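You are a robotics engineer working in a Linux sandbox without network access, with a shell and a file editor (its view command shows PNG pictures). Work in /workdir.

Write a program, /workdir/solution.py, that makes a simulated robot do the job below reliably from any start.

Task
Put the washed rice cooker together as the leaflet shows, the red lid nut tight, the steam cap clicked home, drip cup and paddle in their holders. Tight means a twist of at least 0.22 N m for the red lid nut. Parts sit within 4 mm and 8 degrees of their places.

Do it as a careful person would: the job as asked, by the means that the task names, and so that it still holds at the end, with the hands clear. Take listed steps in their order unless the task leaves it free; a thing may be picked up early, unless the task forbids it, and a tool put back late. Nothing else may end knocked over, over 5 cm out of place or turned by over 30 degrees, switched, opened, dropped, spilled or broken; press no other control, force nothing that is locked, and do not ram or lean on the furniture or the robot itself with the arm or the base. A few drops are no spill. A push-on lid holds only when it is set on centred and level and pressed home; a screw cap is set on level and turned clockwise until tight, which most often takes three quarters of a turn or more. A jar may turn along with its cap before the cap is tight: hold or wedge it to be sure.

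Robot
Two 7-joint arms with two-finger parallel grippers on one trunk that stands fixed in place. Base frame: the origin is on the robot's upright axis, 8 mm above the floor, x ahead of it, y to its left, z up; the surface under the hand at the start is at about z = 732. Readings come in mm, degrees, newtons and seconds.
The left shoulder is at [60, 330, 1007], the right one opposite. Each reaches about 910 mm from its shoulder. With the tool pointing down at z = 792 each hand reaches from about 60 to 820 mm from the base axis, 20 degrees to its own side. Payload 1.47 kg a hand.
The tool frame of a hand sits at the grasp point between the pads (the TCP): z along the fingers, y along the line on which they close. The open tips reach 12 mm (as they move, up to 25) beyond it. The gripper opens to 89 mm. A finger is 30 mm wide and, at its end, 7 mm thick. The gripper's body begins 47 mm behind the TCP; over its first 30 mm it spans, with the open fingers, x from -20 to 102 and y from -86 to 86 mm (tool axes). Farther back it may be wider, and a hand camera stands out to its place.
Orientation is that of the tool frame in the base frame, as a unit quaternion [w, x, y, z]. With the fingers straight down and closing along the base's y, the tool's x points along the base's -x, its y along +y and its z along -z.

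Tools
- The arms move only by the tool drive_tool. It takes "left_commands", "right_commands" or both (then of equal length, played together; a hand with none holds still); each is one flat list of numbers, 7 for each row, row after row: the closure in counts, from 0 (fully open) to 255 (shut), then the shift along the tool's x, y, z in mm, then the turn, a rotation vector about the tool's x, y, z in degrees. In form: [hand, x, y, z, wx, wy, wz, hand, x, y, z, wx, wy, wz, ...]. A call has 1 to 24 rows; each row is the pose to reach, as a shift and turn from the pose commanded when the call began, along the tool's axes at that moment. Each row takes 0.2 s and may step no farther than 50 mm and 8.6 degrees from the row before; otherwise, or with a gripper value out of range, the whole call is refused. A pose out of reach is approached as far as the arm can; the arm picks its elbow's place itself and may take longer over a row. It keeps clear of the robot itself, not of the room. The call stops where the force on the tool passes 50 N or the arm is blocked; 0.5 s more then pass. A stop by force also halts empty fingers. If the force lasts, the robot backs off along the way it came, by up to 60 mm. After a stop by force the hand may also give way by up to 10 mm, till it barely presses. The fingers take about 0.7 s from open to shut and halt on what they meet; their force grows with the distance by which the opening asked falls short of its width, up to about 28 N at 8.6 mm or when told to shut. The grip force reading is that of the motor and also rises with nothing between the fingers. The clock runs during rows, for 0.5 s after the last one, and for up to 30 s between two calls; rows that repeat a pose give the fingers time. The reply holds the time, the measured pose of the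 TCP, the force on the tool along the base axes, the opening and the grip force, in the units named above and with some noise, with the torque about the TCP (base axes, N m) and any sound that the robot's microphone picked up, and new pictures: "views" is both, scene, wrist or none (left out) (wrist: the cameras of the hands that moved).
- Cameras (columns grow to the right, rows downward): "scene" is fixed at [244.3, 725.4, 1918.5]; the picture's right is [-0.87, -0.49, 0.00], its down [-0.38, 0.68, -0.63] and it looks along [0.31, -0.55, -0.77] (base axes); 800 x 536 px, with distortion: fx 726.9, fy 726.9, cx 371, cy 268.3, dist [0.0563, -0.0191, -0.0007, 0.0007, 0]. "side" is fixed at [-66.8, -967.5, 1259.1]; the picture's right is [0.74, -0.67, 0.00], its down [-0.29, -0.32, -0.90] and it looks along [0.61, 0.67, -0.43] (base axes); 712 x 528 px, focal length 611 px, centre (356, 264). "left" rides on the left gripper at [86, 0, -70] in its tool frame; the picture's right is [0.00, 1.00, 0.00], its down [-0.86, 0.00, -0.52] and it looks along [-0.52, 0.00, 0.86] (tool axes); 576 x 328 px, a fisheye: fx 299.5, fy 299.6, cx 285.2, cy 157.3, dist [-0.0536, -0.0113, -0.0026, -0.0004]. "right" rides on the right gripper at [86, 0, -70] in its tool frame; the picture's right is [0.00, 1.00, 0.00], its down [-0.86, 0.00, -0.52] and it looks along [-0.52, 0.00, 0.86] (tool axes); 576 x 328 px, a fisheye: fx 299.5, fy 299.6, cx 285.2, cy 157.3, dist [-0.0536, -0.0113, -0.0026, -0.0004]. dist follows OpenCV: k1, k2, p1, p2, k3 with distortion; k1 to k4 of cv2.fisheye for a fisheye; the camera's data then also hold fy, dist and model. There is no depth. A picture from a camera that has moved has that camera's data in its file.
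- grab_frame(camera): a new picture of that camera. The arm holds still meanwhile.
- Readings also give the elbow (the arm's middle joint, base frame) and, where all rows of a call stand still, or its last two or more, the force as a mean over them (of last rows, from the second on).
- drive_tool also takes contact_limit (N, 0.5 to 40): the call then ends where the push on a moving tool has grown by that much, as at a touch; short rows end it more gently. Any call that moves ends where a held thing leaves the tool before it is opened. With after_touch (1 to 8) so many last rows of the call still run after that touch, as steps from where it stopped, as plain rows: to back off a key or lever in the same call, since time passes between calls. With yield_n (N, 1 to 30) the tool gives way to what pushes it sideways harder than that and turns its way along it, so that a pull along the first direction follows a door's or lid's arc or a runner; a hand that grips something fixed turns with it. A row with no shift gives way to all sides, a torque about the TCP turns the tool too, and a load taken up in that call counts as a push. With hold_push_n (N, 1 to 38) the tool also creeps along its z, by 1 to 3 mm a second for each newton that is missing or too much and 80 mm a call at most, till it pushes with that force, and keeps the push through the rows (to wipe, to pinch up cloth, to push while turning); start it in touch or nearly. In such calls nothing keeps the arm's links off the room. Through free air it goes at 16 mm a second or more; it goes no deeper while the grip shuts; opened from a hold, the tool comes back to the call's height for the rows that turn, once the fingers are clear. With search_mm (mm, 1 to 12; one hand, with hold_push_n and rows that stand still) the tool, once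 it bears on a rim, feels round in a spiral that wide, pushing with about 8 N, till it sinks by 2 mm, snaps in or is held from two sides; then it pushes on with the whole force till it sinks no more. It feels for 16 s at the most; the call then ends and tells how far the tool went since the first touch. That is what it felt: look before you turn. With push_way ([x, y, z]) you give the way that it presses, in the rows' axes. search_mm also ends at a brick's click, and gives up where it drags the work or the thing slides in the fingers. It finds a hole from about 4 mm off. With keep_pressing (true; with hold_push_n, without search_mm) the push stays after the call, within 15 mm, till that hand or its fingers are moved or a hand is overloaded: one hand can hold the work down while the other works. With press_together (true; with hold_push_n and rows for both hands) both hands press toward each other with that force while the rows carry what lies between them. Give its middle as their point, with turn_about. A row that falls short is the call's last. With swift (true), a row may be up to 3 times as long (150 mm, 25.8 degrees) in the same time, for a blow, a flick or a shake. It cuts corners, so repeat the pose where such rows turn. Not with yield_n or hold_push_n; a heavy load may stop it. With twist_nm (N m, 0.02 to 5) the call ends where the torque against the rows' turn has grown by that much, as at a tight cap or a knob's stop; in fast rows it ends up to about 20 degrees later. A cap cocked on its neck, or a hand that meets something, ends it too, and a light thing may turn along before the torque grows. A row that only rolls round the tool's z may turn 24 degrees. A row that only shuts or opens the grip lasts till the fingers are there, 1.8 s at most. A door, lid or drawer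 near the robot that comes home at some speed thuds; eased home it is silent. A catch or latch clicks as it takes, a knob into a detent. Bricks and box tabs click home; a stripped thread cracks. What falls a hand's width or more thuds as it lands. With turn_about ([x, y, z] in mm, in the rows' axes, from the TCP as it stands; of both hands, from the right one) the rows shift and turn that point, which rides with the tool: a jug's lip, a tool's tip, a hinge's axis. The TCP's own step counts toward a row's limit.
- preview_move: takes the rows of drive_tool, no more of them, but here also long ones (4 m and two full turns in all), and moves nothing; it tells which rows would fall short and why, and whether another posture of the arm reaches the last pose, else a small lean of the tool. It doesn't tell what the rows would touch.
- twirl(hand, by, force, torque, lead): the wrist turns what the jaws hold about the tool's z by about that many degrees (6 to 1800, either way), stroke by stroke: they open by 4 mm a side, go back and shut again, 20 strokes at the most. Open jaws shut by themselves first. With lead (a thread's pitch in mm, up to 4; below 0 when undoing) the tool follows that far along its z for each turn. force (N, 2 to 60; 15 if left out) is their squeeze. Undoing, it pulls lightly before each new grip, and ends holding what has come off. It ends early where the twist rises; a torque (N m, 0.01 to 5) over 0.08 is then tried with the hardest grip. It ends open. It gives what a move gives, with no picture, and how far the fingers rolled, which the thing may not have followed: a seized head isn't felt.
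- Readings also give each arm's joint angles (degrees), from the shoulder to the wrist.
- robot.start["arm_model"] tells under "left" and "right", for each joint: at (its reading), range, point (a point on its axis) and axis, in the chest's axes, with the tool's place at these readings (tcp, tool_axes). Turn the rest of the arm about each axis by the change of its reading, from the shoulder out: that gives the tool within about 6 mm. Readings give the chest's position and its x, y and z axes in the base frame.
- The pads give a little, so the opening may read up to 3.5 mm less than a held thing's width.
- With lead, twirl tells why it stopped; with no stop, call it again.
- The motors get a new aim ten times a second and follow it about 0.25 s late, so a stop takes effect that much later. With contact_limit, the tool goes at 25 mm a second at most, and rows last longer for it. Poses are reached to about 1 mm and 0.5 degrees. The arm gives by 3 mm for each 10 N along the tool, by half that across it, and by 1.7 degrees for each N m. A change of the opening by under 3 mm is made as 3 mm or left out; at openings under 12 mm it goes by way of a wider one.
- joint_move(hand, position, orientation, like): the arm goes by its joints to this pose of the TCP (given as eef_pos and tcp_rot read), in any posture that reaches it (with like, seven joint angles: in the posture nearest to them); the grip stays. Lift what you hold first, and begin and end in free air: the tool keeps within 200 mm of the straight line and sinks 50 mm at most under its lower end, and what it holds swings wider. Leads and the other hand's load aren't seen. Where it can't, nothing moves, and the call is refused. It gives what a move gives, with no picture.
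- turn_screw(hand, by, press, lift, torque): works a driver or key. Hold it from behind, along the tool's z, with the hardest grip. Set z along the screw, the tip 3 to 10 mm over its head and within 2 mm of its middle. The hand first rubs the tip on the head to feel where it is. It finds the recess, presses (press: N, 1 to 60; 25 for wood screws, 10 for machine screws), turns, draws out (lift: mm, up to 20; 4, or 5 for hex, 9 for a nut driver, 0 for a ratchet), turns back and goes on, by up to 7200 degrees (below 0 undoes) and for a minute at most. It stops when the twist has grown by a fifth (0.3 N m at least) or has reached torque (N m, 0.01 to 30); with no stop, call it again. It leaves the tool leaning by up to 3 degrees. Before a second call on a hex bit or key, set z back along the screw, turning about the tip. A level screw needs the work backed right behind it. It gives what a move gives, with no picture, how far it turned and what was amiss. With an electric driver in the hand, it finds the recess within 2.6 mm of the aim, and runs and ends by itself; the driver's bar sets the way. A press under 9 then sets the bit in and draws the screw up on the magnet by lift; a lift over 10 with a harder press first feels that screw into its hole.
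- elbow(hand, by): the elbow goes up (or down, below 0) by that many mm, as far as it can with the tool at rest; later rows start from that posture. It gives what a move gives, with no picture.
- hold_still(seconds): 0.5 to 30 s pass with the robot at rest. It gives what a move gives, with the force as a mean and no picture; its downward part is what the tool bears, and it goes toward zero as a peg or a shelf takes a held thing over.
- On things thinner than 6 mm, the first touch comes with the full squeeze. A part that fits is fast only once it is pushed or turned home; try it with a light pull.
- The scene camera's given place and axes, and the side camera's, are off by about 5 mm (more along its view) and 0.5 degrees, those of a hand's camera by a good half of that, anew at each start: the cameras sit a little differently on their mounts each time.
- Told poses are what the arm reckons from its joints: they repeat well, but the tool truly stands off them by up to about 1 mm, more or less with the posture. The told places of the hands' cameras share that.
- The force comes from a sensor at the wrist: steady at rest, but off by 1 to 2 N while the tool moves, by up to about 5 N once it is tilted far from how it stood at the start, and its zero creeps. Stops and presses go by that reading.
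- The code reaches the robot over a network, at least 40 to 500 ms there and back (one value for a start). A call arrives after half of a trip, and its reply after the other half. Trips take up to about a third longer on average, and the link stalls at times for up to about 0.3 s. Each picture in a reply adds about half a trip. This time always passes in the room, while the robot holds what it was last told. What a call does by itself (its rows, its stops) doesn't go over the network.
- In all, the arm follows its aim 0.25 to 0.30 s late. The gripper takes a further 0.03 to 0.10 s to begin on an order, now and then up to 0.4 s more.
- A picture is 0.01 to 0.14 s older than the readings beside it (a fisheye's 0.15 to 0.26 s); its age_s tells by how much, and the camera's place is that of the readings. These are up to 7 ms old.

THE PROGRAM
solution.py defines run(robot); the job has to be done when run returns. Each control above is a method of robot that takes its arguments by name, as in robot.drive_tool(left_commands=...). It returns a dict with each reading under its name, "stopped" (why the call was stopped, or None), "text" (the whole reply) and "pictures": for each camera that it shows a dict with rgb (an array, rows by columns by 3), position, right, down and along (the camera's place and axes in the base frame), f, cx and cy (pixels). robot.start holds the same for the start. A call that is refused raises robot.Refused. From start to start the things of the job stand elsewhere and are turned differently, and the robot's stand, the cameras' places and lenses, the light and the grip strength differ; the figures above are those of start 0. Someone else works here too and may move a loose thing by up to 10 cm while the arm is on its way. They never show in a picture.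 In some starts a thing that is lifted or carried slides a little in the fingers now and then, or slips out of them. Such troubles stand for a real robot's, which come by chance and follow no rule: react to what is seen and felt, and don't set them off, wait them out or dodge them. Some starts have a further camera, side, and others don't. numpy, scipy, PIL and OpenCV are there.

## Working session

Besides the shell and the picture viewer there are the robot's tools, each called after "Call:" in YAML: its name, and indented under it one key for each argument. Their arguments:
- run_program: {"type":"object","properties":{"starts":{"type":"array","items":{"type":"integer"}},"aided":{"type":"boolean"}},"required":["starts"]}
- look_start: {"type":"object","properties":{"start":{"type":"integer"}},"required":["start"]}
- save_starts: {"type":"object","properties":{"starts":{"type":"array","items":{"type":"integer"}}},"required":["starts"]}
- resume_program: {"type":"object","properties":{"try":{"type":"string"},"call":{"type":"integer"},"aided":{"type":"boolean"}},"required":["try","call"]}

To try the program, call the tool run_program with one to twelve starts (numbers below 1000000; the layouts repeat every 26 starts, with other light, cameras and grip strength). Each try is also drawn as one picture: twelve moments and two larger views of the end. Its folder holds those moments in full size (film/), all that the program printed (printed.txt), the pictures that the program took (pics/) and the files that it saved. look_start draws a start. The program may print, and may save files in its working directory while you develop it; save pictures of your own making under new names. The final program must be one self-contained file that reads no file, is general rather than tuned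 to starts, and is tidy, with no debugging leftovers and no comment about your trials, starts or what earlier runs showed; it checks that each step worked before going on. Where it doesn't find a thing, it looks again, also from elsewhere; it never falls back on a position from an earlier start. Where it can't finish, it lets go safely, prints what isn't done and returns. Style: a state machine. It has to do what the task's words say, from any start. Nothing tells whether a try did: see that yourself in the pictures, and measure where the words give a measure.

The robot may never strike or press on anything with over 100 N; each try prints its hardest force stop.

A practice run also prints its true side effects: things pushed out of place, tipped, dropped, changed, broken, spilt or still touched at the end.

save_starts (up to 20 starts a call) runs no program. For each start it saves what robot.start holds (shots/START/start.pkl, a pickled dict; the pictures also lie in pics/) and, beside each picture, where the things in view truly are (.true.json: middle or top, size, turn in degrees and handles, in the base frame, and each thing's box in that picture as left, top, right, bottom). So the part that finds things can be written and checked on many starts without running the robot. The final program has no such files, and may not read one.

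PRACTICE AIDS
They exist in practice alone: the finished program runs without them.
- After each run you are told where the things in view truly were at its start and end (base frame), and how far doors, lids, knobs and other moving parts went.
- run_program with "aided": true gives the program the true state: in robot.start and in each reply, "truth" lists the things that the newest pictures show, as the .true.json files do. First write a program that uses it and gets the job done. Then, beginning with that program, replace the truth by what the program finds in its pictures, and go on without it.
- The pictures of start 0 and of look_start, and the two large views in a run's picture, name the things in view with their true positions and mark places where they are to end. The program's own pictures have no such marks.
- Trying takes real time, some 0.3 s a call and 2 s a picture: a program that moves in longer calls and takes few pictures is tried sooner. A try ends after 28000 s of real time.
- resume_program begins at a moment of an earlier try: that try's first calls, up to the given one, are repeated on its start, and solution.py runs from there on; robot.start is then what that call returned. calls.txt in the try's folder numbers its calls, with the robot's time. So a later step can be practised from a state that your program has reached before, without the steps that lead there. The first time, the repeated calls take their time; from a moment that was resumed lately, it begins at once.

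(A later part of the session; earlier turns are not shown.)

View /workdir/dev/scene0.png

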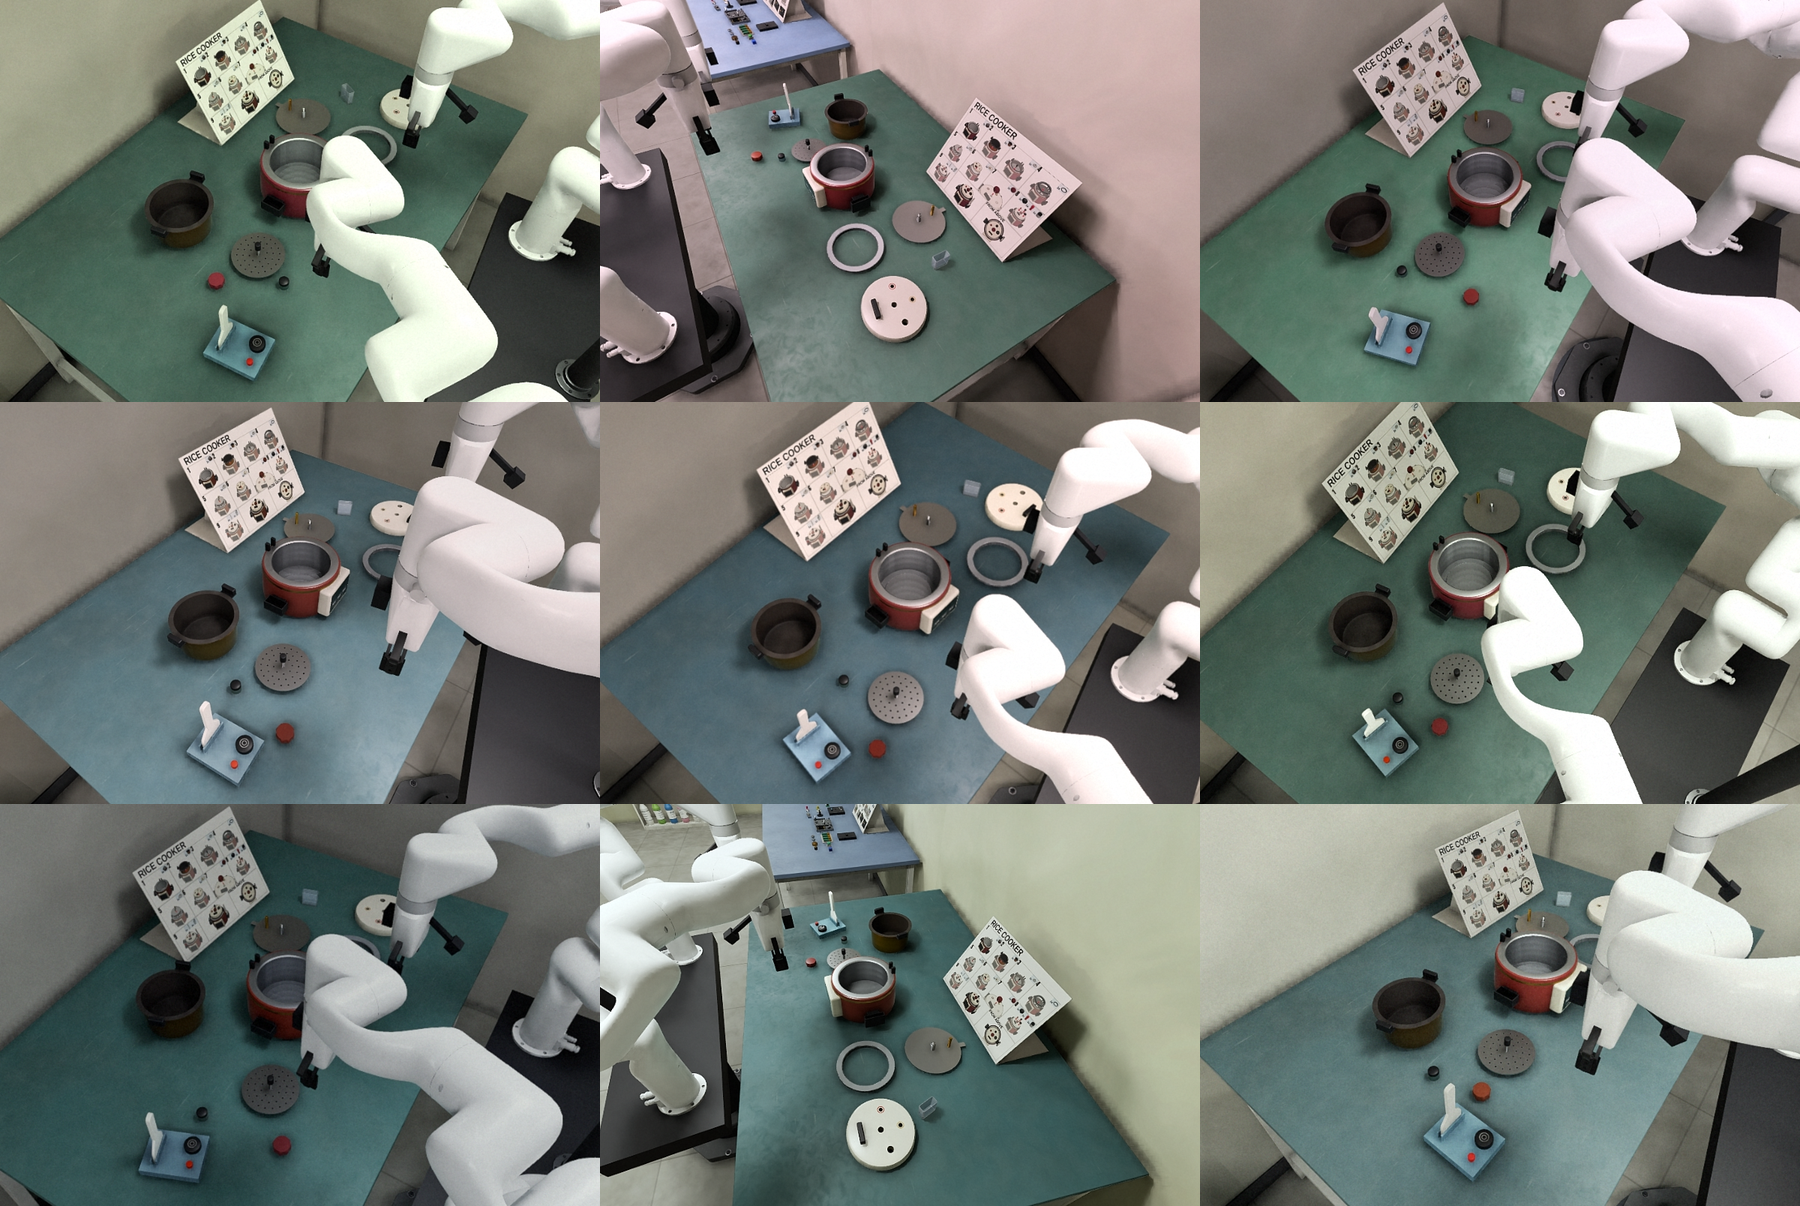

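```bash
cd /workdir && python3 -c "
from PIL import Image
import json
for s in range(26):
    for c in ('scene','side','left'):
        j=json.load(open(f'shots/{s}/pics/000_{c}.json')); print(s,c,Image.open(f'shots/{s}/pics/000_{c}.png').size,j['position'],j['f'],j['cx'],j['cy'],j.get('dist'),j.get('model'))
for k in range(3):
    W=Image.new('RGB',(1800,1335))
    for i in range(9):
        s=k*9+i
        if s<26: W.paste(Image.open(f'shots/{s}/pics/000_side.png').resize((600,445),Image.LANCZOS),((i%3)*600,(i//3)*445))
    W.save(f'dev/side{k}.png')
Image.open('shots/0/pics/000_side.png').crop((470,100,712,310)).resize((1452,1260),Image.LANCZOS).save('dev/a.png')
"
```

```text
0 scene (800, 536) [244.3, 725.4, 1918.5] 726.9 371.0 268.3 [0.0563, -0.0191, -0.0007, 0.0007, 0] radial
0 side (712, 528) [-66.8, -967.5, 1259.1] 610.6 356.0 264.0 None None
0 left (576, 328) [351.3, 151.6, 1109.6] 299.5 285.2 157.3 [-0.0536, -0.0113, -0.0026, -0.0004] fisheye
1 scene (800, 536) [419.2, -878.0, 1621.8] 444.4 371.0 268.3 [0.0563, -0.0191, -0.0007, 0.0007, 0] radial
1 side (712, 528) [488.1, 1155.0, 1496.4] 725.3 356.0 264.0 None None
1 left (576, 328) [331.1, 201.4, 1125.3] 299.5 285.2 157.3 [-0.0536, -0.0113, -0.0026, -0.0004] fisheye
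2 scene (800, 536) [366.6, 457.6, 1704.0] 508.4 371.0 268.3 [0.0563, -0.0191, -0.0007, 0.0007, 0] radial
2 side (712, 528) [468.7, 794.6, 1201.4] 567.0 356.0 264.0 None None
2 left (576, 328) [287.5, 117.0, 1154.5] 299.5 285.2 157.3 [-0.0536, -0.0113, -0.0026, -0.0004] fisheye
3 scene (800, 536) [390.2, 531.3, 1605.6] 533.7 371.0 268.3 [0.0563, -0.0191, -0.0007, 0.0007, 0] radial
3 side (712, 528) [-188.7, 1240.4, 1547.8] 725.3 356.0 264.0 None None
3 left (576, 328) [294.0, 97.0, 1146.5] 299.5 285.2 157.3 [-0.0536, -0.0113, -0.0026, -0.0004] fisheye
4 scene (800, 536) [320.7, 532.3, 2040.4] 734.4 371.0 268.3 [0.0563, -0.0191, -0.0007, 0.0007, 0] radial
4 side (712, 528) [357.4, 654.4, 1338.8] 561.6 356.0 264.0 None None
4 left (576, 328) [296.9, 83.9, 1163.6] 299.5 285.2 157.3 [-0.0536, -0.0113, -0.0026, -0.0004] fisheye
5 scene (800, 536) [196.4, 470.7, 2080.3] 726.5 371.0 268.3 [0.0563, -0.0191, -0.0007, 0.0007, 0] radial
5 side (712, 528) [108.2, 600.4, 1345.3] 596.1 356.0 264.0 None None
5 left (576, 328) [293.4, 99.3, 1199.1] 299.5 285.2 157.3 [-0.0536, -0.0113, -0.0026, -0.0004] fisheye
6 scene (800, 536) [156.5, 786.8, 1915.9] 754.9 371.0 268.3 [0.0563, -0.0191, -0.0007, 0.0007, 0] radial
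6 side (712, 528) [-54.9, -865.4, 1098.6] 636.6 356.0 264.0 None None
6 left (576, 328) [311.6, 236.6, 1137.4] 299.5 285.2 157.3 [-0.0536, -0.0113, -0.0026, -0.0004] fisheye
7 scene (800, 536) [417.1, -953.7, 1606.0] 437.9 371.0 268.3 [0.0563, -0.0191, -0.0007, 0.0007, 0] radial
7 side (712, 528) [-28.3, -951.4, 1117.9] 656.4 356.0 264.0 None None
7 left (576, 328) [283.0, 132.4, 1161.0] 299.5 285.2 157.3 [-0.0536, -0.0113, -0.0026, -0.0004] fisheye
8 scene (800, 536) [379.3, 636.4, 1543.2] 558.6 371.0 268.3 [0.0563, -0.0191, -0.0007, 0.0007, 0] radial
8 side (712, 528) [324.5, 1494.5, 1490.7] 725.3 356.0 264.0 None None
8 left (576, 328) [340.1, 181.6, 1099.7] 299.5 285.2 157.3 [-0.0536, -0.0113, -0.0026, -0.0004] fisheye
9 scene (800, 536) [9.0, 672.4, 2014.2] 753.8 371.0 268.3 [0.0563, -0.0191, -0.0007, 0.0007, 0] radial
9 side (712, 528) [289.0, 879.6, 1370.5] 547.7 356.0 264.0 None None
9 left (576, 328) [284.2, 278.5, 1194.9] 299.5 285.2 157.3 [-0.0536, -0.0113, -0.0026, -0.0004] fisheye
10 scene (800, 536) [221.1, 597.0, 2037.3] 678.5 371.0 268.3 [0.0563, -0.0191, -0.0007, 0.0007, 0] radial
10 side (712, 528) [60.0, 1424.2, 1512.2] 725.3 356.0 264.0 None None
10 left (576, 328) [286.7, 122.9, 1183.0] 299.5 285.2 157.3 [-0.0536, -0.0113, -0.0026, -0.0004] fisheye
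11 scene (800, 536) [426.2, 823.8, 1859.0] 754.9 371.0 268.3 [0.0563, -0.0191, -0.0007, 0.0007, 0] radial
11 side (712, 528) [-135.1, -901.0, 1307.9] 615.5 356.0 264.0 None None
11 left (576, 328) [289.9, 111.1, 1138.0] 299.5 285.2 157.3 [-0.0536, -0.0113, -0.0026, -0.0004] fisheye
12 scene (800, 536) [316.4, 594.6, 1584.1] 538.7 371.0 268.3 [0.0563, -0.0191, -0.0007, 0.0007, 0] radial
12 side (712, 528) [-101.8, -845.9, 1341.4] 690.5 356.0 264.0 None None
12 left (576, 328) [296.7, 84.8, 1204.6] 299.5 285.2 157.3 [-0.0536, -0.0113, -0.0026, -0.0004] fisheye
13 scene (800, 536) [579.4, -962.3, 1692.7] 416.4 371.0 268.3 [0.0563, -0.0191, -0.0007, 0.0007, 0] radial
13 side (712, 528) [201.9, 761.3, 1159.8] 615.3 356.0 264.0 None None
13 left (576, 328) [353.5, 145.4, 1120.2] 299.5 285.2 157.3 [-0.0536, -0.0113, -0.0026, -0.0004] fisheye
14 scene (800, 536) [352.6, 785.0, 1445.7] 578.7 371.0 268.3 [0.0563, -0.0191, -0.0007, 0.0007, 0] radial
14 side (712, 528) [-133.9, 1383.9, 1589.1] 725.3 356.0 264.0 None None
14 left (576, 328) [324.9, 213.4, 1134.4] 299.5 285.2 157.3 [-0.0536, -0.0113, -0.0026, -0.0004] fisheye
15 scene (800, 536) [146.3, 356.1, 1742.5] 563.6 371.0 268.3 [0.0563, -0.0191, -0.0007, 0.0007, 0] radial
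15 side (712, 528) [-50.8, 1144.6, 1151.4] 725.3 356.0 264.0 None None
15 left (576, 328) [379.5, 348.2, 1176.4] 299.5 285.2 157.3 [-0.0536, -0.0113, -0.0026, -0.0004] fisheye
16 scene (800, 536) [342.9, 514.8, 1695.0] 479.0 371.0 268.3 [0.0563, -0.0191, -0.0007, 0.0007, 0] radial
16 side (712, 528) [107.4, -1016.7, 1182.8] 614.9 356.0 264.0 None None
16 left (576, 328) [355.4, 140.3, 1122.9] 299.5 285.2 157.3 [-0.0536, -0.0113, -0.0026, -0.0004] fisheye
17 scene (800, 536) [257.4, 499.3, 1741.2] 474.3 371.0 268.3 [0.0563, -0.0191, -0.0007, 0.0007, 0] radial
17 side (712, 528) [-204.9, 956.8, 1357.3] 725.3 356.0 264.0 None None
17 left (576, 328) [316.5, 229.7, 1158.8] 299.5 285.2 157.3 [-0.0536, -0.0113, -0.0026, -0.0004] fisheye
18 scene (800, 536) [314.6, 296.7, 1808.6] 476.5 371.0 268.3 [0.0563, -0.0191, -0.0007, 0.0007, 0] radial
18 side (712, 528) [503.3, 751.4, 1356.6] 529.5 356.0 264.0 None None
18 left (576, 328) [355.6, 140.1, 1112.0] 299.5 285.2 157.3 [-0.0536, -0.0113, -0.0026, -0.0004] fisheye
19 scene (800, 536) [520.4, 419.4, 1770.2] 493.4 371.0 268.3 [0.0563, -0.0191, -0.0007, 0.0007, 0] radial
19 side (712, 528) [-176.0, -813.4, 1149.6] 665.5 356.0 264.0 None None
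19 left (576, 328) [298.3, 78.2, 1200.5] 299.5 285.2 157.3 [-0.0536, -0.0113, -0.0026, -0.0004] fisheye
20 scene (800, 536) [136.6, 657.3, 1955.6] 696.6 371.0 268.3 [0.0563, -0.0191, -0.0007, 0.0007, 0] radial
20 side (712, 528) [8.6, -874.1, 1260.3] 555.8 356.0 264.0 None None
20 left (576, 328) [272.8, 157.2, 1162.0] 299.5 285.2 157.3 [-0.0536, -0.0113, -0.0026, -0.0004] fisheye
21 scene (800, 536) [341.7, 623.1, 1581.2] 550.2 371.0 268.3 [0.0563, -0.0191, -0.0007, 0.0007, 0] radial
21 side (712, 528) [-313.5, 1215.4, 1601.6] 725.3 356.0 264.0 None None
21 left (576, 328) [285.1, 127.3, 1192.2] 299.5 285.2 157.3 [-0.0536, -0.0113, -0.0026, -0.0004] fisheye
22 scene (800, 536) [351.1, 452.6, 1755.0] 501.7 371.0 268.3 [0.0563, -0.0191, -0.0007, 0.0007, 0] radial
22 side (712, 528) [509.0, 835.5, 1244.9] 574.6 356.0 264.0 None None
22 left (576, 328) [341.1, 179.8, 1132.2] 299.5 285.2 157.3 [-0.0536, -0.0113, -0.0026, -0.0004] fisheye
23 scene (800, 536) [530.6, -892.6, 1654.1] 457.8 371.0 268.3 [0.0563, -0.0191, -0.0007, 0.0007, 0] radial
23 side (712, 528) [86.2, 735.0, 1347.3] 584.6 356.0 264.0 None None
23 left (576, 328) [255.0, 193.0, 1189.3] 299.5 285.2 157.3 [-0.0536, -0.0113, -0.0026, -0.0004] fisheye
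24 scene (800, 536) [278.5, 863.9, 1844.9] 705.3 371.0 268.3 [0.0563, -0.0191, -0.0007, 0.0007, 0] radial
24 side (712, 528) [54.3, 687.5, 1170.1] 599.6 356.0 264.0 None None
24 left (576, 328) [278.9, 143.5, 1157.9] 299.5 285.2 157.3 [-0.0536, -0.0113, -0.0026, -0.0004] fisheye
25 scene (800, 536) [329.0, 440.3, 1747.8] 494.0 371.0 268.3 [0.0563, -0.0191, -0.0007, 0.0007, 0] radial
25 side (712, 528) [-27.7, 1013.5, 1301.1] 725.3 356.0 264.0 None None
25 left (576, 328) [266.9, 170.3, 1165.1] 299.5 285.2 157.3 [-0.0536, -0.0113, -0.0026, -0.0004] fisheye
```

View /workdir/dev/side0.png

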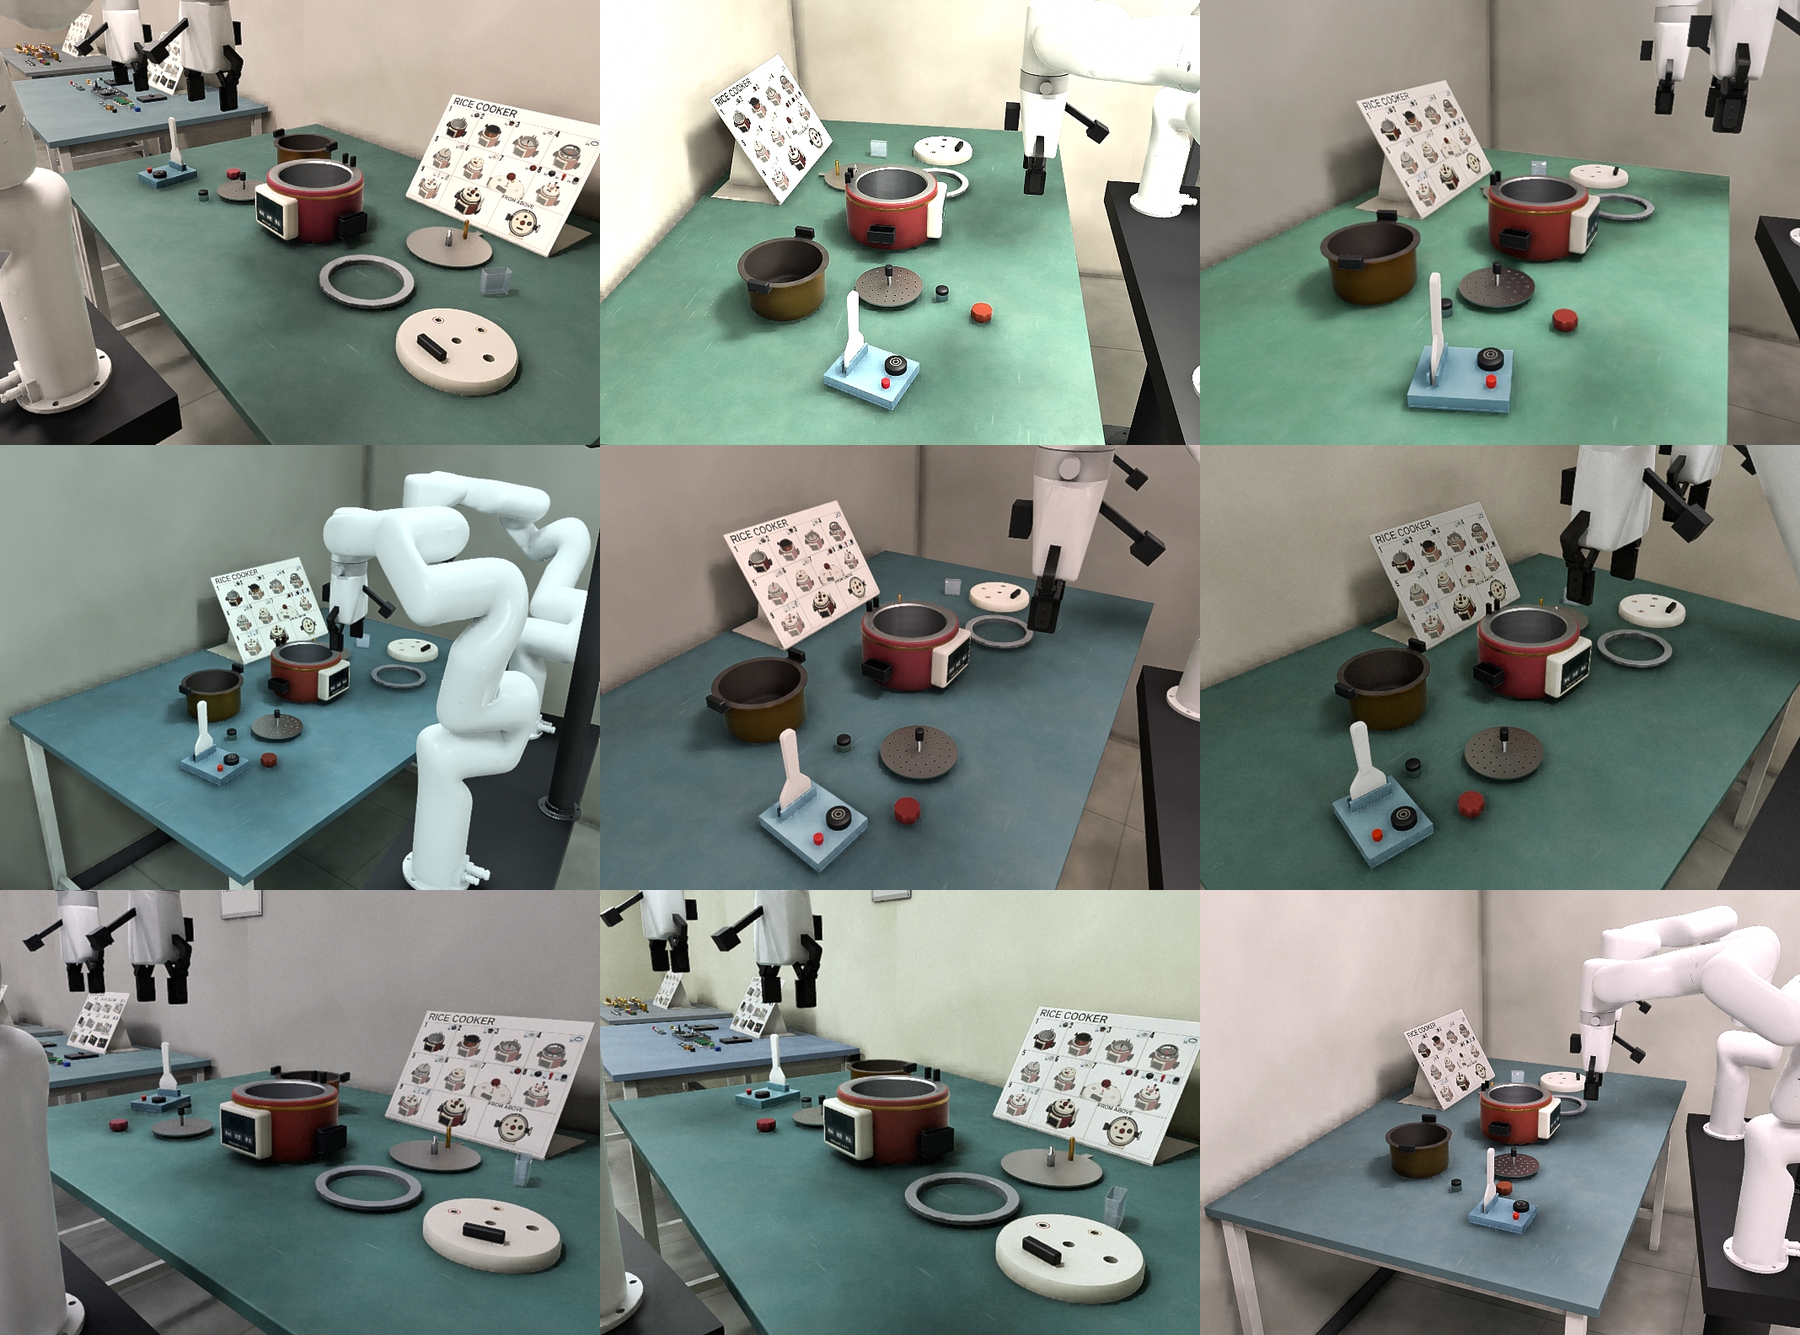

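View /workdir/dev/a.png

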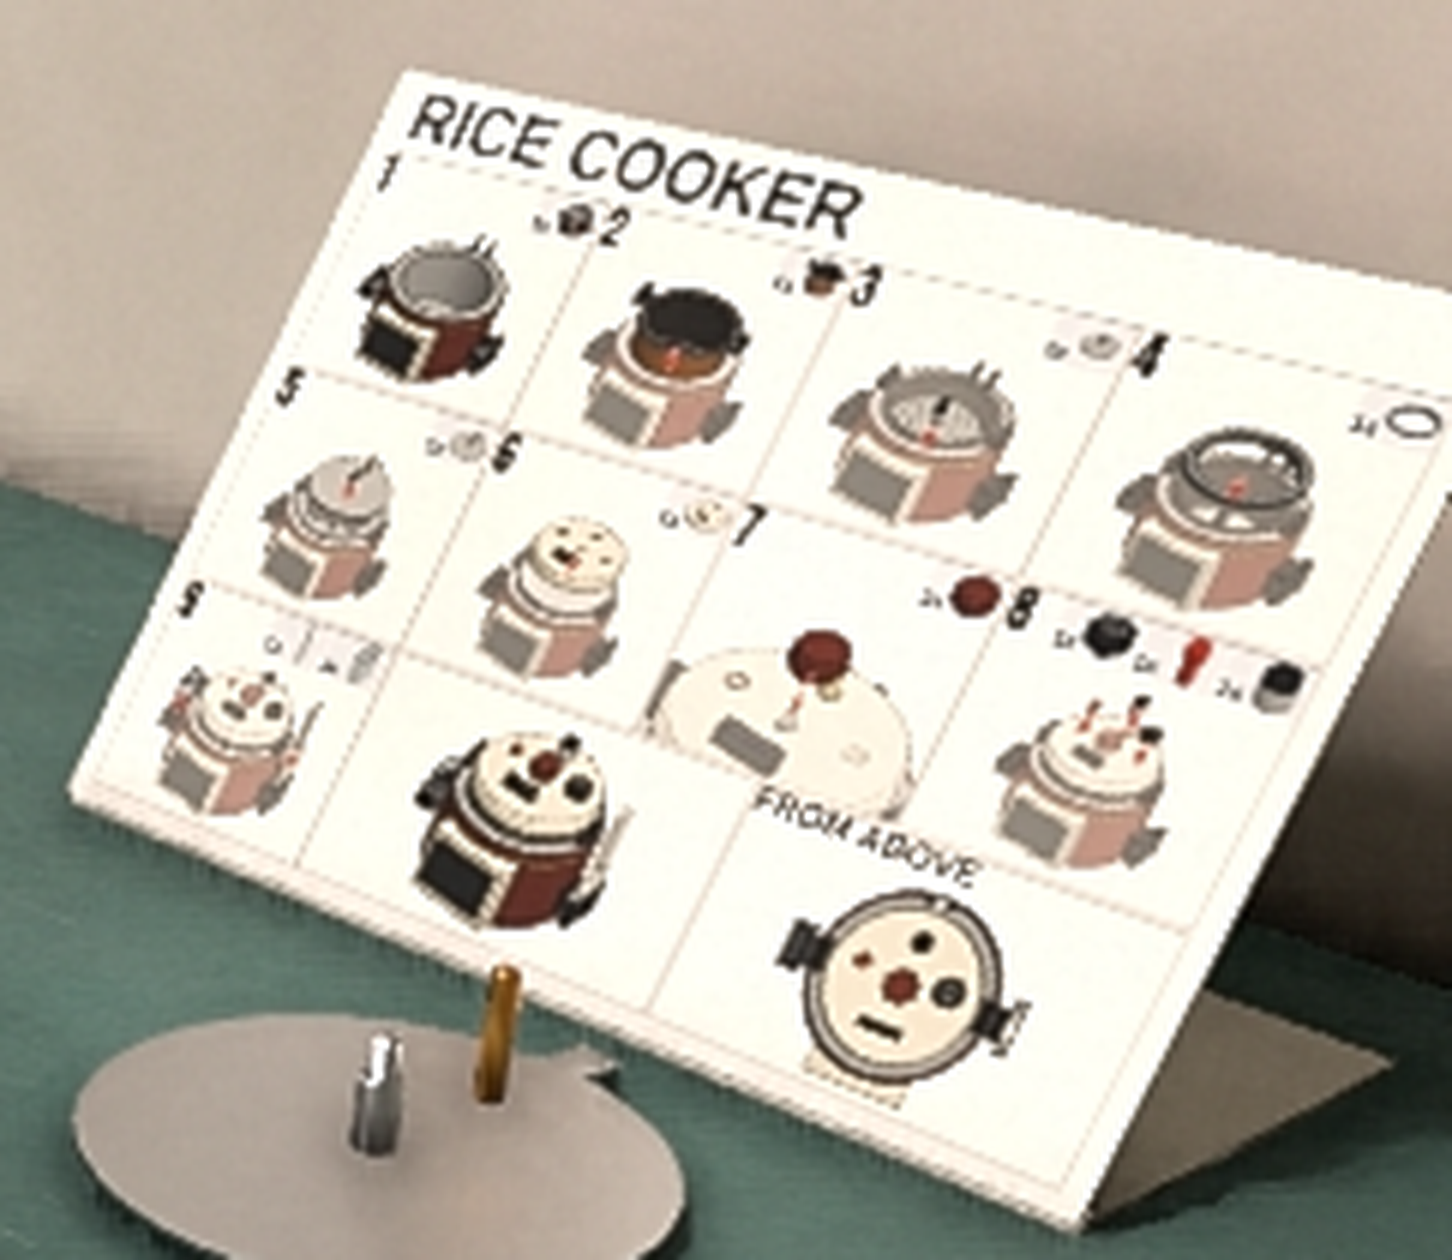

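```bash
cd /workdir && cat > dev/base.py <<'E'
import math
import numpy as np
import cv2
from scipy.spatial.transform import Rotation as Rot
from scipy.optimize import least_squares

def rx(a): return Rot.from_euler('x', a, degrees=True).as_matrix()
def ry(a): return Rot.from_euler('y', a, degrees=True).as_matrix()
def rz(a): return Rot.from_euler('z', a, degrees=True).as_matrix()
def vec(*a): return np.array(a, float)
def unit(v): return np.asarray(v, float) / np.linalg.norm(v)
def q2m(q): return Rot.from_quat([q[1], q[2], q[3], q[0]]).as_matrix()
def m2q(R):
    x, y, z, w = Rot.from_matrix(R).as_quat()
    return [float(w), float(x), float(y), float(z)]
def rotvec(R): return Rot.from_matrix(R).as_rotvec(degrees=True)
def rotmat(v): return Rot.from_rotvec(v, degrees=True).as_matrix()
DOWN = np.diag([-1., 1., -1.])
UP = vec(0, 0, 1)
def tool(yaw=0, lean=0, roll=0):
    """lean: fingers tip toward the heading yaw; roll about the fingers"""
    return rz(yaw) @ ry(-lean) @ rz(roll) @ DOWN

class Cam:
    def __init__(s, d):
        s.p = np.array(d['position'], float)
        R = np.array([d['right'], d['down'], d['along']], float).T
        u, _, vt = np.linalg.svd(R); s.R = u @ vt
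        s.f = vec(d['f'], d.get('fy', d['f'])); s.c = vec(d['cx'], d['cy'])
        s.model = d.get('model'); s.dist = np.array(d['dist'], float) if d.get('dist') is not None else np.zeros(5)
        s.rgb = d.get('rgb')
    def project(s, P):
        Q = (np.asarray(P, float) - s.p) @ s.R
        if s.model == 'fisheye':
            r = np.hypot(Q[..., 0], Q[..., 1]) + 1e-12
            t = np.arctan2(r, Q[..., 2]); t2 = t * t; k = s.dist
            td = t * (1 + t2 * (k[0] + t2 * (k[1] + t2 * (k[2] + t2 * k[3]))))
            return Q[..., :2] * (td / r)[..., None] * s.f + s.c
        x = Q[..., 0] / Q[..., 2]; y = Q[..., 1] / Q[..., 2]; r2 = x * x + y * y
        k1, k2, p1, p2, k3 = s.dist
        g = 1 + r2 * (k1 + r2 * (k2 + r2 * k3))
        return np.stack([x * g + 2 * p1 * x * y + p2 * (r2 + 2 * x * x), y * g + p1 * (r2 + 2 * y * y) + 2 * p2 * x * y], -1) * s.f + s.c
    def rays(s, uv):
        uv = np.asarray(uv, float); m = (uv - s.c) / s.f
        if s.model == 'fisheye':
            td = np.hypot(m[..., 0], m[..., 1]) + 1e-12; t = td.copy(); k = s.dist
            for _ in range(12):
                t2 = t * t; t = td / (1 + t2 * (k[0] + t2 * (k[1] + t2 * (k[2] + t2 * k[3]))))
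            d = np.concatenate([m * (np.sin(t) / td)[..., None], np.cos(t)[..., None]], -1)
        else:
            n = cv2.undistortPoints(m.reshape(-1, 1, 2), np.eye(3), s.dist).reshape(m.shape)
            d = np.concatenate([n, np.ones_like(n[..., :1])], -1); d /= np.linalg.norm(d, axis=-1, keepdims=True)
        return d @ s.R.T
    def at_z(s, uv, z):
        d = s.rays(uv); return s.p + d * ((z - s.p[2]) / d[..., 2])[..., None]

def triangulate(cams, uvs):
    A = np.zeros((3, 3)); b = np.zeros(3)
    for c, uv in zip(cams, uvs):
        d = c.rays(uv); M = np.eye(3) - np.outer(d, d); A += M; b += M @ c.p
    return np.linalg.solve(A, b)

class Kin:
    def __init__(s, start, side):
        m = start['arm_model'][side]
        C = np.array(start['chest axes'], float).T; c = np.array(start['chest position'], float)
        s.q0 = np.array(m['at'], float); s.lim = np.array(m['range'], float)
        s.pt = np.array(m['point']) @ C.T + c; s.ax = np.array(m['axis']) @ C.T
        s.ax /= np.linalg.norm(s.ax, axis=1, keepdims=True)
        s.tcp = C @ np.array(m['tcp']) + c; s.R0 = C @ np.array(m['tool_axes']).T
        s.K = np.array([[[0, -a[2], a[1]], [a[2], 0, -a[0]], [-a[1], a[0], 0]] for a in s.ax]); s.K2 = s.K @ s.K
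    def fk(s, q):
        R = np.eye(3); t = np.zeros(3); pts = []; axs = []
        for i, a in enumerate(np.radians(q - s.q0)):
            pts.append(R @ s.pt[i] + t); axs.append(R @ s.ax[i])
            Ri = np.eye(3) + math.sin(a) * s.K[i] + (1 - math.cos(a)) * s.K2[i]
            t = t + R @ (s.pt[i] - Ri @ s.pt[i]); R = R @ Ri
        return R @ s.tcp + t, R @ s.R0, np.array(pts), np.array(axs)
    def ik(s, p, R, q, n=60):
        q = np.array(q, float)
        for _ in range(n):
            pp, RR, pts, axs = s.fk(q)
            e = np.r_[p - pp, 200 * np.radians(rotvec(R @ RR.T))]
            if np.linalg.norm(e) < .05: break
            J = np.r_[np.cross(axs, pp - pts).T, 200 * axs.T]
            dq = np.degrees(J.T @ np.linalg.solve(J @ J.T + 25 * np.eye(6), e))
            dq *= min(1, 12 / np.abs(dq).max())
            q = np.clip(q + dq, s.lim[:, 0], s.lim[:, 1])
        return q, np.linalg.norm(e)
E
cat > dev/t1.py <<'E'
import sys; sys.path.insert(0,'dev')
from base import *
import pickle
np.set_printoptions(precision=1,suppress=True)
s=pickle.load(open('shots/0/start.pkl','rb'))
a,b=Cam(s['pictures']['side']),Cam(s['pictures']['scene'])
print(triangulate([a,b],[(537,111),(235,80)]),triangulate([a,b],[(482,232),(296,192)]),triangulate([a,b],[(650,304),(393,104)]))
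for i in range(26):
    s=pickle.load(open(f'shots/{i}/start.pkl','rb'))
    print(i,s['left_eef_pos'],s['left_joint angles'],s['right_eef_pos'],s['right_joint angles'],s['chest position'])
E
python3 dev/t1.py
```

```text
[1113.5 -250.3  985.5] [ 976.5 -235.5  737.8] [ 933.1 -627.9  736.1]
0 [437.1, 151.3, 1039.5] [94.8, -26.1, -57.6, 116.8, -22.2, 78.7, -135.5] [405.0, -223.4, 1068.8] [64.7, -30.0, -36.4, 121.9, -17.3, 83.4, -145.8] [0.2, -0.2, 1006.9]
1 [416.6, 201.6, 1055.0] [93.6, -40.9, -53.3, 119.9, -31.7, 87.8, -130.5] [372.2, -121.4, 1117.0] [56.8, -20.3, -18.2, 111.4, -6.2, 88.0, -140.1] [0.1, 0.1, 1007.1]
2 [373.6, 117.1, 1084.6] [51.7, -19.9, -14.4, 116.9, -4.9, 82.5, -141.2] [435.7, -233.8, 1040.2] [88.7, -39.3, -55.8, 120.8, -31.7, 84.8, -136.7] [-0.1, -0.2, 1007.1]
3 [379.3, 97.2, 1075.9] [48.4, -16.5, -10.5, 115.7, -3.0, 80.5, -141.1] [374.3, -272.1, 1111.9] [81.7, -49.2, -41.4, 118.3, -30.6, 101.0, -134.7] [0.0, -0.1, 1007.0]
4 [382.4, 84.0, 1093.4] [44.0, -14.0, -5.7, 110.8, -1.4, 83.2, -141.4] [385.0, -256.4, 1105.4] [85.3, -47.8, -43.8, 117.8, -31.2, 99.2, -133.0] [0.1, 0.0, 1007.0]
5 [378.8, 99.3, 1128.7] [48.1, -15.5, -10.1, 106.1, -2.6, 89.2, -141.5] [431.0, -256.2, 1136.9] [85.8, -35.8, -49.8, 105.4, -26.9, 98.5, -142.2] [-0.1, 0.2, 1007.1]
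6 [397.2, 236.5, 1067.2] [44.7, -27.6, -22.6, 124.4, -10.5, 81.6, -154.2] [381.8, -90.7, 1061.5] [48.0, -15.5, -9.8, 117.3, -2.7, 78.0, -140.8] [-0.1, 0.0, 1006.9]
7 [368.5, 132.6, 1090.5] [44.0, -21.8, -9.1, 117.9, -3.4, 83.7, -144.0] [412.1, -210.3, 1050.9] [89.2, -40.4, -51.3, 121.9, -30.5, 86.6, -132.4] [0.1, -0.1, 1006.8]
8 [425.6, 181.6, 1029.5] [72.8, -23.4, -42.9, 122.8, -16.3, 75.3, -143.5] [420.8, -193.5, 1056.6] [65.6, -23.7, -36.7, 120.2, -14.2, 79.4, -146.2] [-0.0, -0.0, 1007.1]
9 [369.6, 279.0, 1124.6] [34.6, -32.3, -17.0, 118.9, -9.0, 92.2, -160.2] [368.0, -134.3, 1075.3] [57.3, -23.8, -19.8, 120.7, -8.0, 81.8, -139.8] [-0.1, -0.1, 1007.1]
10 [372.7, 123.0, 1113.1] [51.9, -20.2, -14.5, 112.4, -5.1, 87.1, -141.6] [411.3, -212.5, 1053.8] [89.0, -40.7, -51.0, 121.7, -30.5, 87.1, -132.4] [-0.0, 0.0, 1007.0]
11 [375.4, 111.0, 1067.8] [51.4, -19.1, -14.0, 119.0, -4.6, 79.6, -141.0] [406.9, -220.7, 1047.4] [64.7, -29.7, -37.3, 125.1, -17.8, 79.8, -145.5] [0.1, 0.0, 1007.0]
12 [382.5, 84.6, 1134.7] [48.7, -13.0, -9.6, 102.9, -2.2, 89.9, -140.8] [356.8, -160.6, 1119.9] [61.0, -28.1, -22.6, 115.8, -10.4, 90.4, -139.2] [-0.1, -0.0, 1006.9]
13 [438.9, 145.6, 1049.9] [55.0, -12.6, -26.0, 115.1, -5.6, 76.3, -149.1] [408.3, -219.0, 1044.3] [87.6, -41.9, -50.8, 123.9, -31.3, 86.4, -132.4] [-0.1, -0.1, 1006.9]
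14 [410.4, 213.3, 1064.5] [91.5, -42.6, -51.1, 119.9, -31.8, 90.0, -131.0] [439.0, -144.4, 1031.9] [73.2, -15.2, -42.0, 117.6, -10.5, 74.1, -144.9] [-0.1, 0.0, 1007.1]
15 [464.9, 348.0, 1106.2] [88.1, -45.5, -58.1, 105.4, -37.9, 100.2, -148.1] [452.8, -94.1, 1041.7] [27.2, -4.1, 3.6, 109.2, 0.3, 74.9, -149.3] [0.2, 0.1, 1006.9]
16 [441.1, 140.6, 1052.7] [54.7, -11.7, -25.4, 114.0, -5.2, 76.6, -149.1] [431.6, -167.1, 1051.4] [65.6, -18.3, -36.1, 117.8, -10.9, 77.4, -146.4] [-0.0, 0.0, 1007.1]
17 [402.1, 229.7, 1088.7] [41.7, -25.2, -19.6, 119.7, -8.3, 84.3, -155.3] [374.7, -113.1, 1118.0] [56.1, -18.8, -17.3, 110.2, -5.5, 87.8, -140.1] [-0.2, -0.2, 1007.1]
18 [441.3, 140.1, 1041.9] [55.4, -11.6, -26.2, 115.6, -5.3, 74.9, -149.0] [356.4, -163.5, 1108.2] [61.1, -29.2, -23.0, 118.6, -11.1, 88.6, -138.9] [0.2, -0.1, 1007.0]
19 [383.8, 78.3, 1130.4] [35.8, -12.0, 1.8, 102.8, 0.4, 89.2, -142.4] [418.4, -197.8, 1084.1] [92.2, -37.2, -51.4, 114.9, -28.1, 90.4, -132.9] [0.1, -0.1, 1006.8]
20 [358.5, 157.4, 1091.9] [50.3, -26.9, -15.3, 121.0, -6.9, 85.0, -142.8] [464.9, -186.7, 1078.0] [95.9, -25.8, -61.6, 108.1, -22.6, 85.3, -141.2] [0.0, -0.0, 1007.2]
21 [371.3, 127.5, 1122.2] [43.8, -20.1, -8.4, 111.3, -2.9, 88.5, -144.0] [439.0, -145.6, 1037.4] [65.9, -14.0, -35.8, 117.0, -8.4, 74.6, -146.8] [-0.1, 0.0, 1007.0]
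22 [426.5, 179.9, 1061.5] [73.0, -23.0, -41.8, 117.5, -15.3, 80.4, -143.8] [420.1, -193.8, 1083.1] [92.8, -36.4, -51.9, 114.6, -27.9, 89.9, -132.8] [-0.1, 0.2, 1007.1]
23 [340.5, 193.0, 1119.0] [65.1, -35.9, -25.7, 119.8, -14.7, 93.2, -137.0] [380.0, -94.6, 1067.5] [48.3, -16.2, -10.3, 116.8, -2.9, 79.2, -141.0] [0.2, -0.1, 1007.1]
24 [364.3, 143.5, 1087.7] [57.4, -25.3, -20.0, 119.8, -8.5, 84.1, -140.0] [419.4, -195.5, 1054.6] [65.6, -24.2, -36.9, 120.9, -14.5, 79.2, -146.1] [-0.0, -0.1, 1007.2]
25 [352.8, 170.5, 1094.9] [65.6, -32.2, -26.5, 121.8, -13.8, 87.7, -136.7] [406.6, -221.1, 1097.2] [89.5, -41.3, -48.1, 115.3, -29.5, 94.4, -132.9] [-0.1, -0.1, 1007.1]
```

```bash
cd /workdir && cat > dev/arm0.py <<'E'

import pickle
CAM_P = vec(86, 0, -70)
class Arm:
    def __init__(s, robot, side):
        s.robot = robot; s.side = side; s.grip = 0; s.take(robot.start); s.kin = Kin(robot.start, side) if 'arm_model' in robot.start else None
    def take(s, r):
        s.r = r; k = s.side
        s.p = np.array(r[k + '_eef_pos'], float); s.R = q2m(r[k + '_tcp_rot']); s.q = np.array(r[k + '_joint angles'], float)
        s.F = np.array(r[k + '_contact_force'], float); s.T = np.array(r[k + '_wrist_torque'], float); s.w = r[k + '_width']
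        return r
    def drive(s, rows, **kw):
        return s.take(s.robot.drive_tool(**{s.side + '_commands': [float(x) for r in rows for x in r]}, **kw))
    def move(s, p=None, R=None, step=40, turn=8, **kw):
        p = s.p.copy() if p is None else np.array(p, float); R = s.R.copy() if R is None else R
        while True:
            d = s.R.T @ (p - s.p); w = rotvec(s.R.T @ R)
            n = max(1, math.ceil(max(np.linalg.norm(d) / step, np.linalg.norm(w) / turn)))
            m = min(n, 24)
            r = s.drive([[s.grip, *(d * i / n), *(w * i / n)] for i in range(1, m + 1)], **kw)
            if r['stopped']: print('STOP', r['stopped'])
            if m == n or r['stopped']: return r
    def fingers(s, g):
        s.grip = g; return s.drive([[g, 0, 0, 0, 0, 0, 0]])
    def jump(s, p, R, like=None):
        kw = {} if like is None else {'like': [float(x) for x in like]}
        return s.take(s.robot.joint_move(hand=s.side, position=[float(x) for x in p], orientation=m2q(R), **kw))
    def snap(s, name, cam=None):
        r = s.take(s.robot.grab_frame(camera=cam or s.side))
        pickle.dump(r, open(name + '.pkl', 'wb')); return r
    def view(s, target, dist, R):
        """TCP that has the camera look at target from dist"""
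        return np.array(target, float) - R @ (CAM_P + dist * unit([-.36, 0, .93]))
    def show(s, tag=''):
        print(tag, 't=%.1f' % s.r['time'], s.side, np.round(s.p, 1), 'F', s.F, 'T', s.T, 'w', s.w, 'gf', s.r[s.side + '_grasp_force'], 'q', s.q, s.r['stopped'])
E
cat > dev/e1.py <<'E'

def run(robot):
    L, R = Arm(robot, 'left'), Arm(robot, 'right')
    def look(a, name, tgt, dist, Rm):
        p = a.view(tgt, dist, Rm)
        if a.p[2] < 960 and np.linalg.norm(p - a.p) > 30: a.move(a.p + vec(0, 0, 970 - a.p[2]))
        if p[2] < 960: a.move(vec(p[0], p[1], 970), Rm)
        r = a.move(p, Rm); a.snap(name); a.show(name); print('   want', np.round(p, 1), 'rot err', np.round(rotvec(a.R.T @ Rm), 2))
        return r
    r = look(R, 'leaf0', (1023, -439, 861), 300, tool(-6, 36)); print(r['text']); print(r.keys())
    for i, (u, v) in enumerate([(-95, 40), (95, 40), (95, -70), (-95, -70)]):
        look(R, f'leaf{i+1}', vec(1023, -439, 861) + u * vec(-.11, -.994, 0) + v * vec(.484, -.053, .873), 230 if v > 0 else 170, tool(-6, 38))
    look(R, 'plate0', (815, -469, 740), 180, tool(-7, 10))
    look(R, 'plate1', (815, -469, 750), 180, tool(-7, 30))
    look(R, 'cup0', (722, -618, 756), 160, tool(-20, 10))
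    look(R, 'cup1', (722, -618, 756), 170, tool(-20, 25, -60))
    look(R, 'lid0', (527, -662, 752), 190, tool(-13, -15))
    look(R, 'lid1', (527, -662, 752), 190, tool(-13, 25))
    look(R, 'gasket0', (573, -442, 740), 190, tool(-10, -15))
    look(R, 'gasket1', (573, -442, 740), 190, tool(-10, 25))
    L.move(vec(400, 330, 1050))
    look(R, 'body0', (669, -189, 860), 230, tool(-5, -15))
    look(R, 'body1', (669, -189, 860), 230, tool(-5, 20))
    look(R, 'bodyR', (660, -310, 800), 220, tool(85, -5))
    R.move(vec(400, -330, 1050), tool())
    look(L, 'bodyL', (680, -65, 800), 220, tool(-95, -5))
    look(L, 'pot0', (888, 73, 820), 200, tool(-10, 20))
    look(L, 'pot1', (888, 73, 820), 220, tool(-15, 35, 90))
    look(L, 'ins0', (662, 62, 750), 190, tool(-10, -10))
    look(L, 'ins1', (662, 62, 750), 200, tool(-10, 25))
    look(L, 'wt0', (565, 103, 745), 150, tool(0, 15))
    look(L, 'nut0', (713, 179, 745), 150, tool(0, 15))
    look(L, 'blk0', (540, 300, 760), 150, tool(3, 20))
    look(L, 'blk1', (580, 300, 800), 230, tool(3, 30))
    print(L.r['text'])
    print(robot.preview_move(left_commands=[0, -600, 0, 0, 0, 0, 0]))
E
cat dev/base.py dev/arm0.py dev/e1.py > solution.py
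```

```text
(no output)
```

Call:
run_program:
  starts: [0]
  aided: true

```text
start 0: the program crashed; ended at 5 s after 2 calls; force stops 0; side effects: none; picture: runs/003_start0/film.png
truly, at the start (base frame, mm): rice cooker body middle [669.0, -189.0, 806.0], turned -95.0 degrees; inner pot middle [888.0, 73.0, 788.0], turned -84.0 degrees; steaming insert middle [662.0, 62.0, 763.0], turned -95.0 degrees; grey sealing gasket middle [573.0, -442.0, 739.0], turned -100.0 degrees; steel pressure plate middle [815.0, -469.0, 758.0], turned -97.0 degrees; cream lid shell middle [527.0, -662.0, 752.0], turned -103.0 degrees; pressure weight middle [565.0, 103.0, 745.0], turned -94.0 degrees; red float pin middle [531.0, 323.0, 752.0], turned -87.0 degrees; drip cup middle [722.0, -618.0, 756.0], turned -125.0 degrees; rice paddle middle [606.0, 301.0, 819.0], turned -87.0 degrees; red lid nut middle [713.0, 179.0, 744.0], turned -81.0 degrees; black steam cap middle [538.0, 278.0, 755.0], turned -87.0 degrees; draining block middle [572.0, 299.0, 753.0], turned -87.0 degrees
truly, at the end (base frame, mm): rice cooker body middle [669.0, -189.0, 806.0], turned -95.0 degrees; inner pot middle [888.0, 73.0, 788.0], turned -84.0 degrees; steaming insert middle [662.0, 62.0, 763.0], turned -95.0 degrees; grey sealing gasket middle [573.0, -442.0, 739.0], turned -100.0 degrees; steel pressure plate middle [815.0, -469.0, 758.0], turned -97.0 degrees; cream lid shell middle [527.0, -662.0, 752.0], turned -103.0 degrees; pressure weight middle [565.0, 103.0, 745.0], turned -94.0 degrees; red float pin middle [531.0, 323.0, 752.0], turned -87.0 degrees; drip cup middle [722.0, -618.0, 756.0], turned -125.0 degrees; rice paddle middle [606.0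, 301.0, 819.0], turned -87.0 degrees; red lid nut middle [713.0, 179.0, 744.0], turned -81.0 degrees; black steam cap middle [538.0, 278.0, 755.0], turned -87.0 degrees; leaflet middle [1032.0, -440.0, 856.0], turned -96.0 degrees; draining block middle [572.0, 299.0, 753.0], turned -87.0 degrees
Traceback (most recent call last):
  File "solution.py", line 134, in run
    r = look(R, 'leaf0', (1023, -439, 861), 300, tool(-6, 36)); print(r['text']); print(r.keys())
  File "solution.py", line 132, in look
    r = a.move(p, Rm); a.snap(name); a.show(name); print('   want', np.round(p, 1), 'rot err', np.round(rotvec(a.R.T @ Rm), 2))
                       ~~~~~~^^^^^^
  File "solution.py", line 118, in snap
    r = s.take(s.robot.grab_frame(camera=cam or s.side))
  File "solution.py", line 98, in take
    s.p = np.array(r[k + '_eef_pos'], float); s.R = q2m(r[k + '_tcp_rot']); s.q = np.array(r[k + '_joint angles'], float)
                   ~^^^^^^^^^^^^^^^^
KeyError: 'right_eef_pos'
```

```bash
cd /workdir && python3 - <<'E'
s=open('dev/arm0.py').read()
s=s.replace("r = s.take(s.robot.grab_frame(camera=cam or s.side))","r = dict(s.r); r.update(s.robot.grab_frame(camera=cam or s.side))")
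open('dev/arm0.py','w').write(s)
E
cat dev/base.py dev/arm0.py dev/e1.py > solution.py; ls -R runs/003_start0; cat runs/003_start0/calls.txt | cut -c1-300
```

```text
runs/003_start0:
calls.txt
film
film.png
pics
printed.txt
solution.py

runs/003_start0/film:
00_0s.png
01_0s.png
02_0s.png
03_0s.png
04_0s.png
05_0s.png
06_5s.png
07_5s.png
08_5s.png
09_5s.png
10_5s.png
11_5s.png

runs/003_start0/pics:
000_left.json
000_left.png
000_right.json
000_right.png
000_scene.json
000_scene.png
000_side.json
000_side.png
002_right.json
002_right.png
1 4.2 s drive_tool
2 4.3 s grab_frame
```

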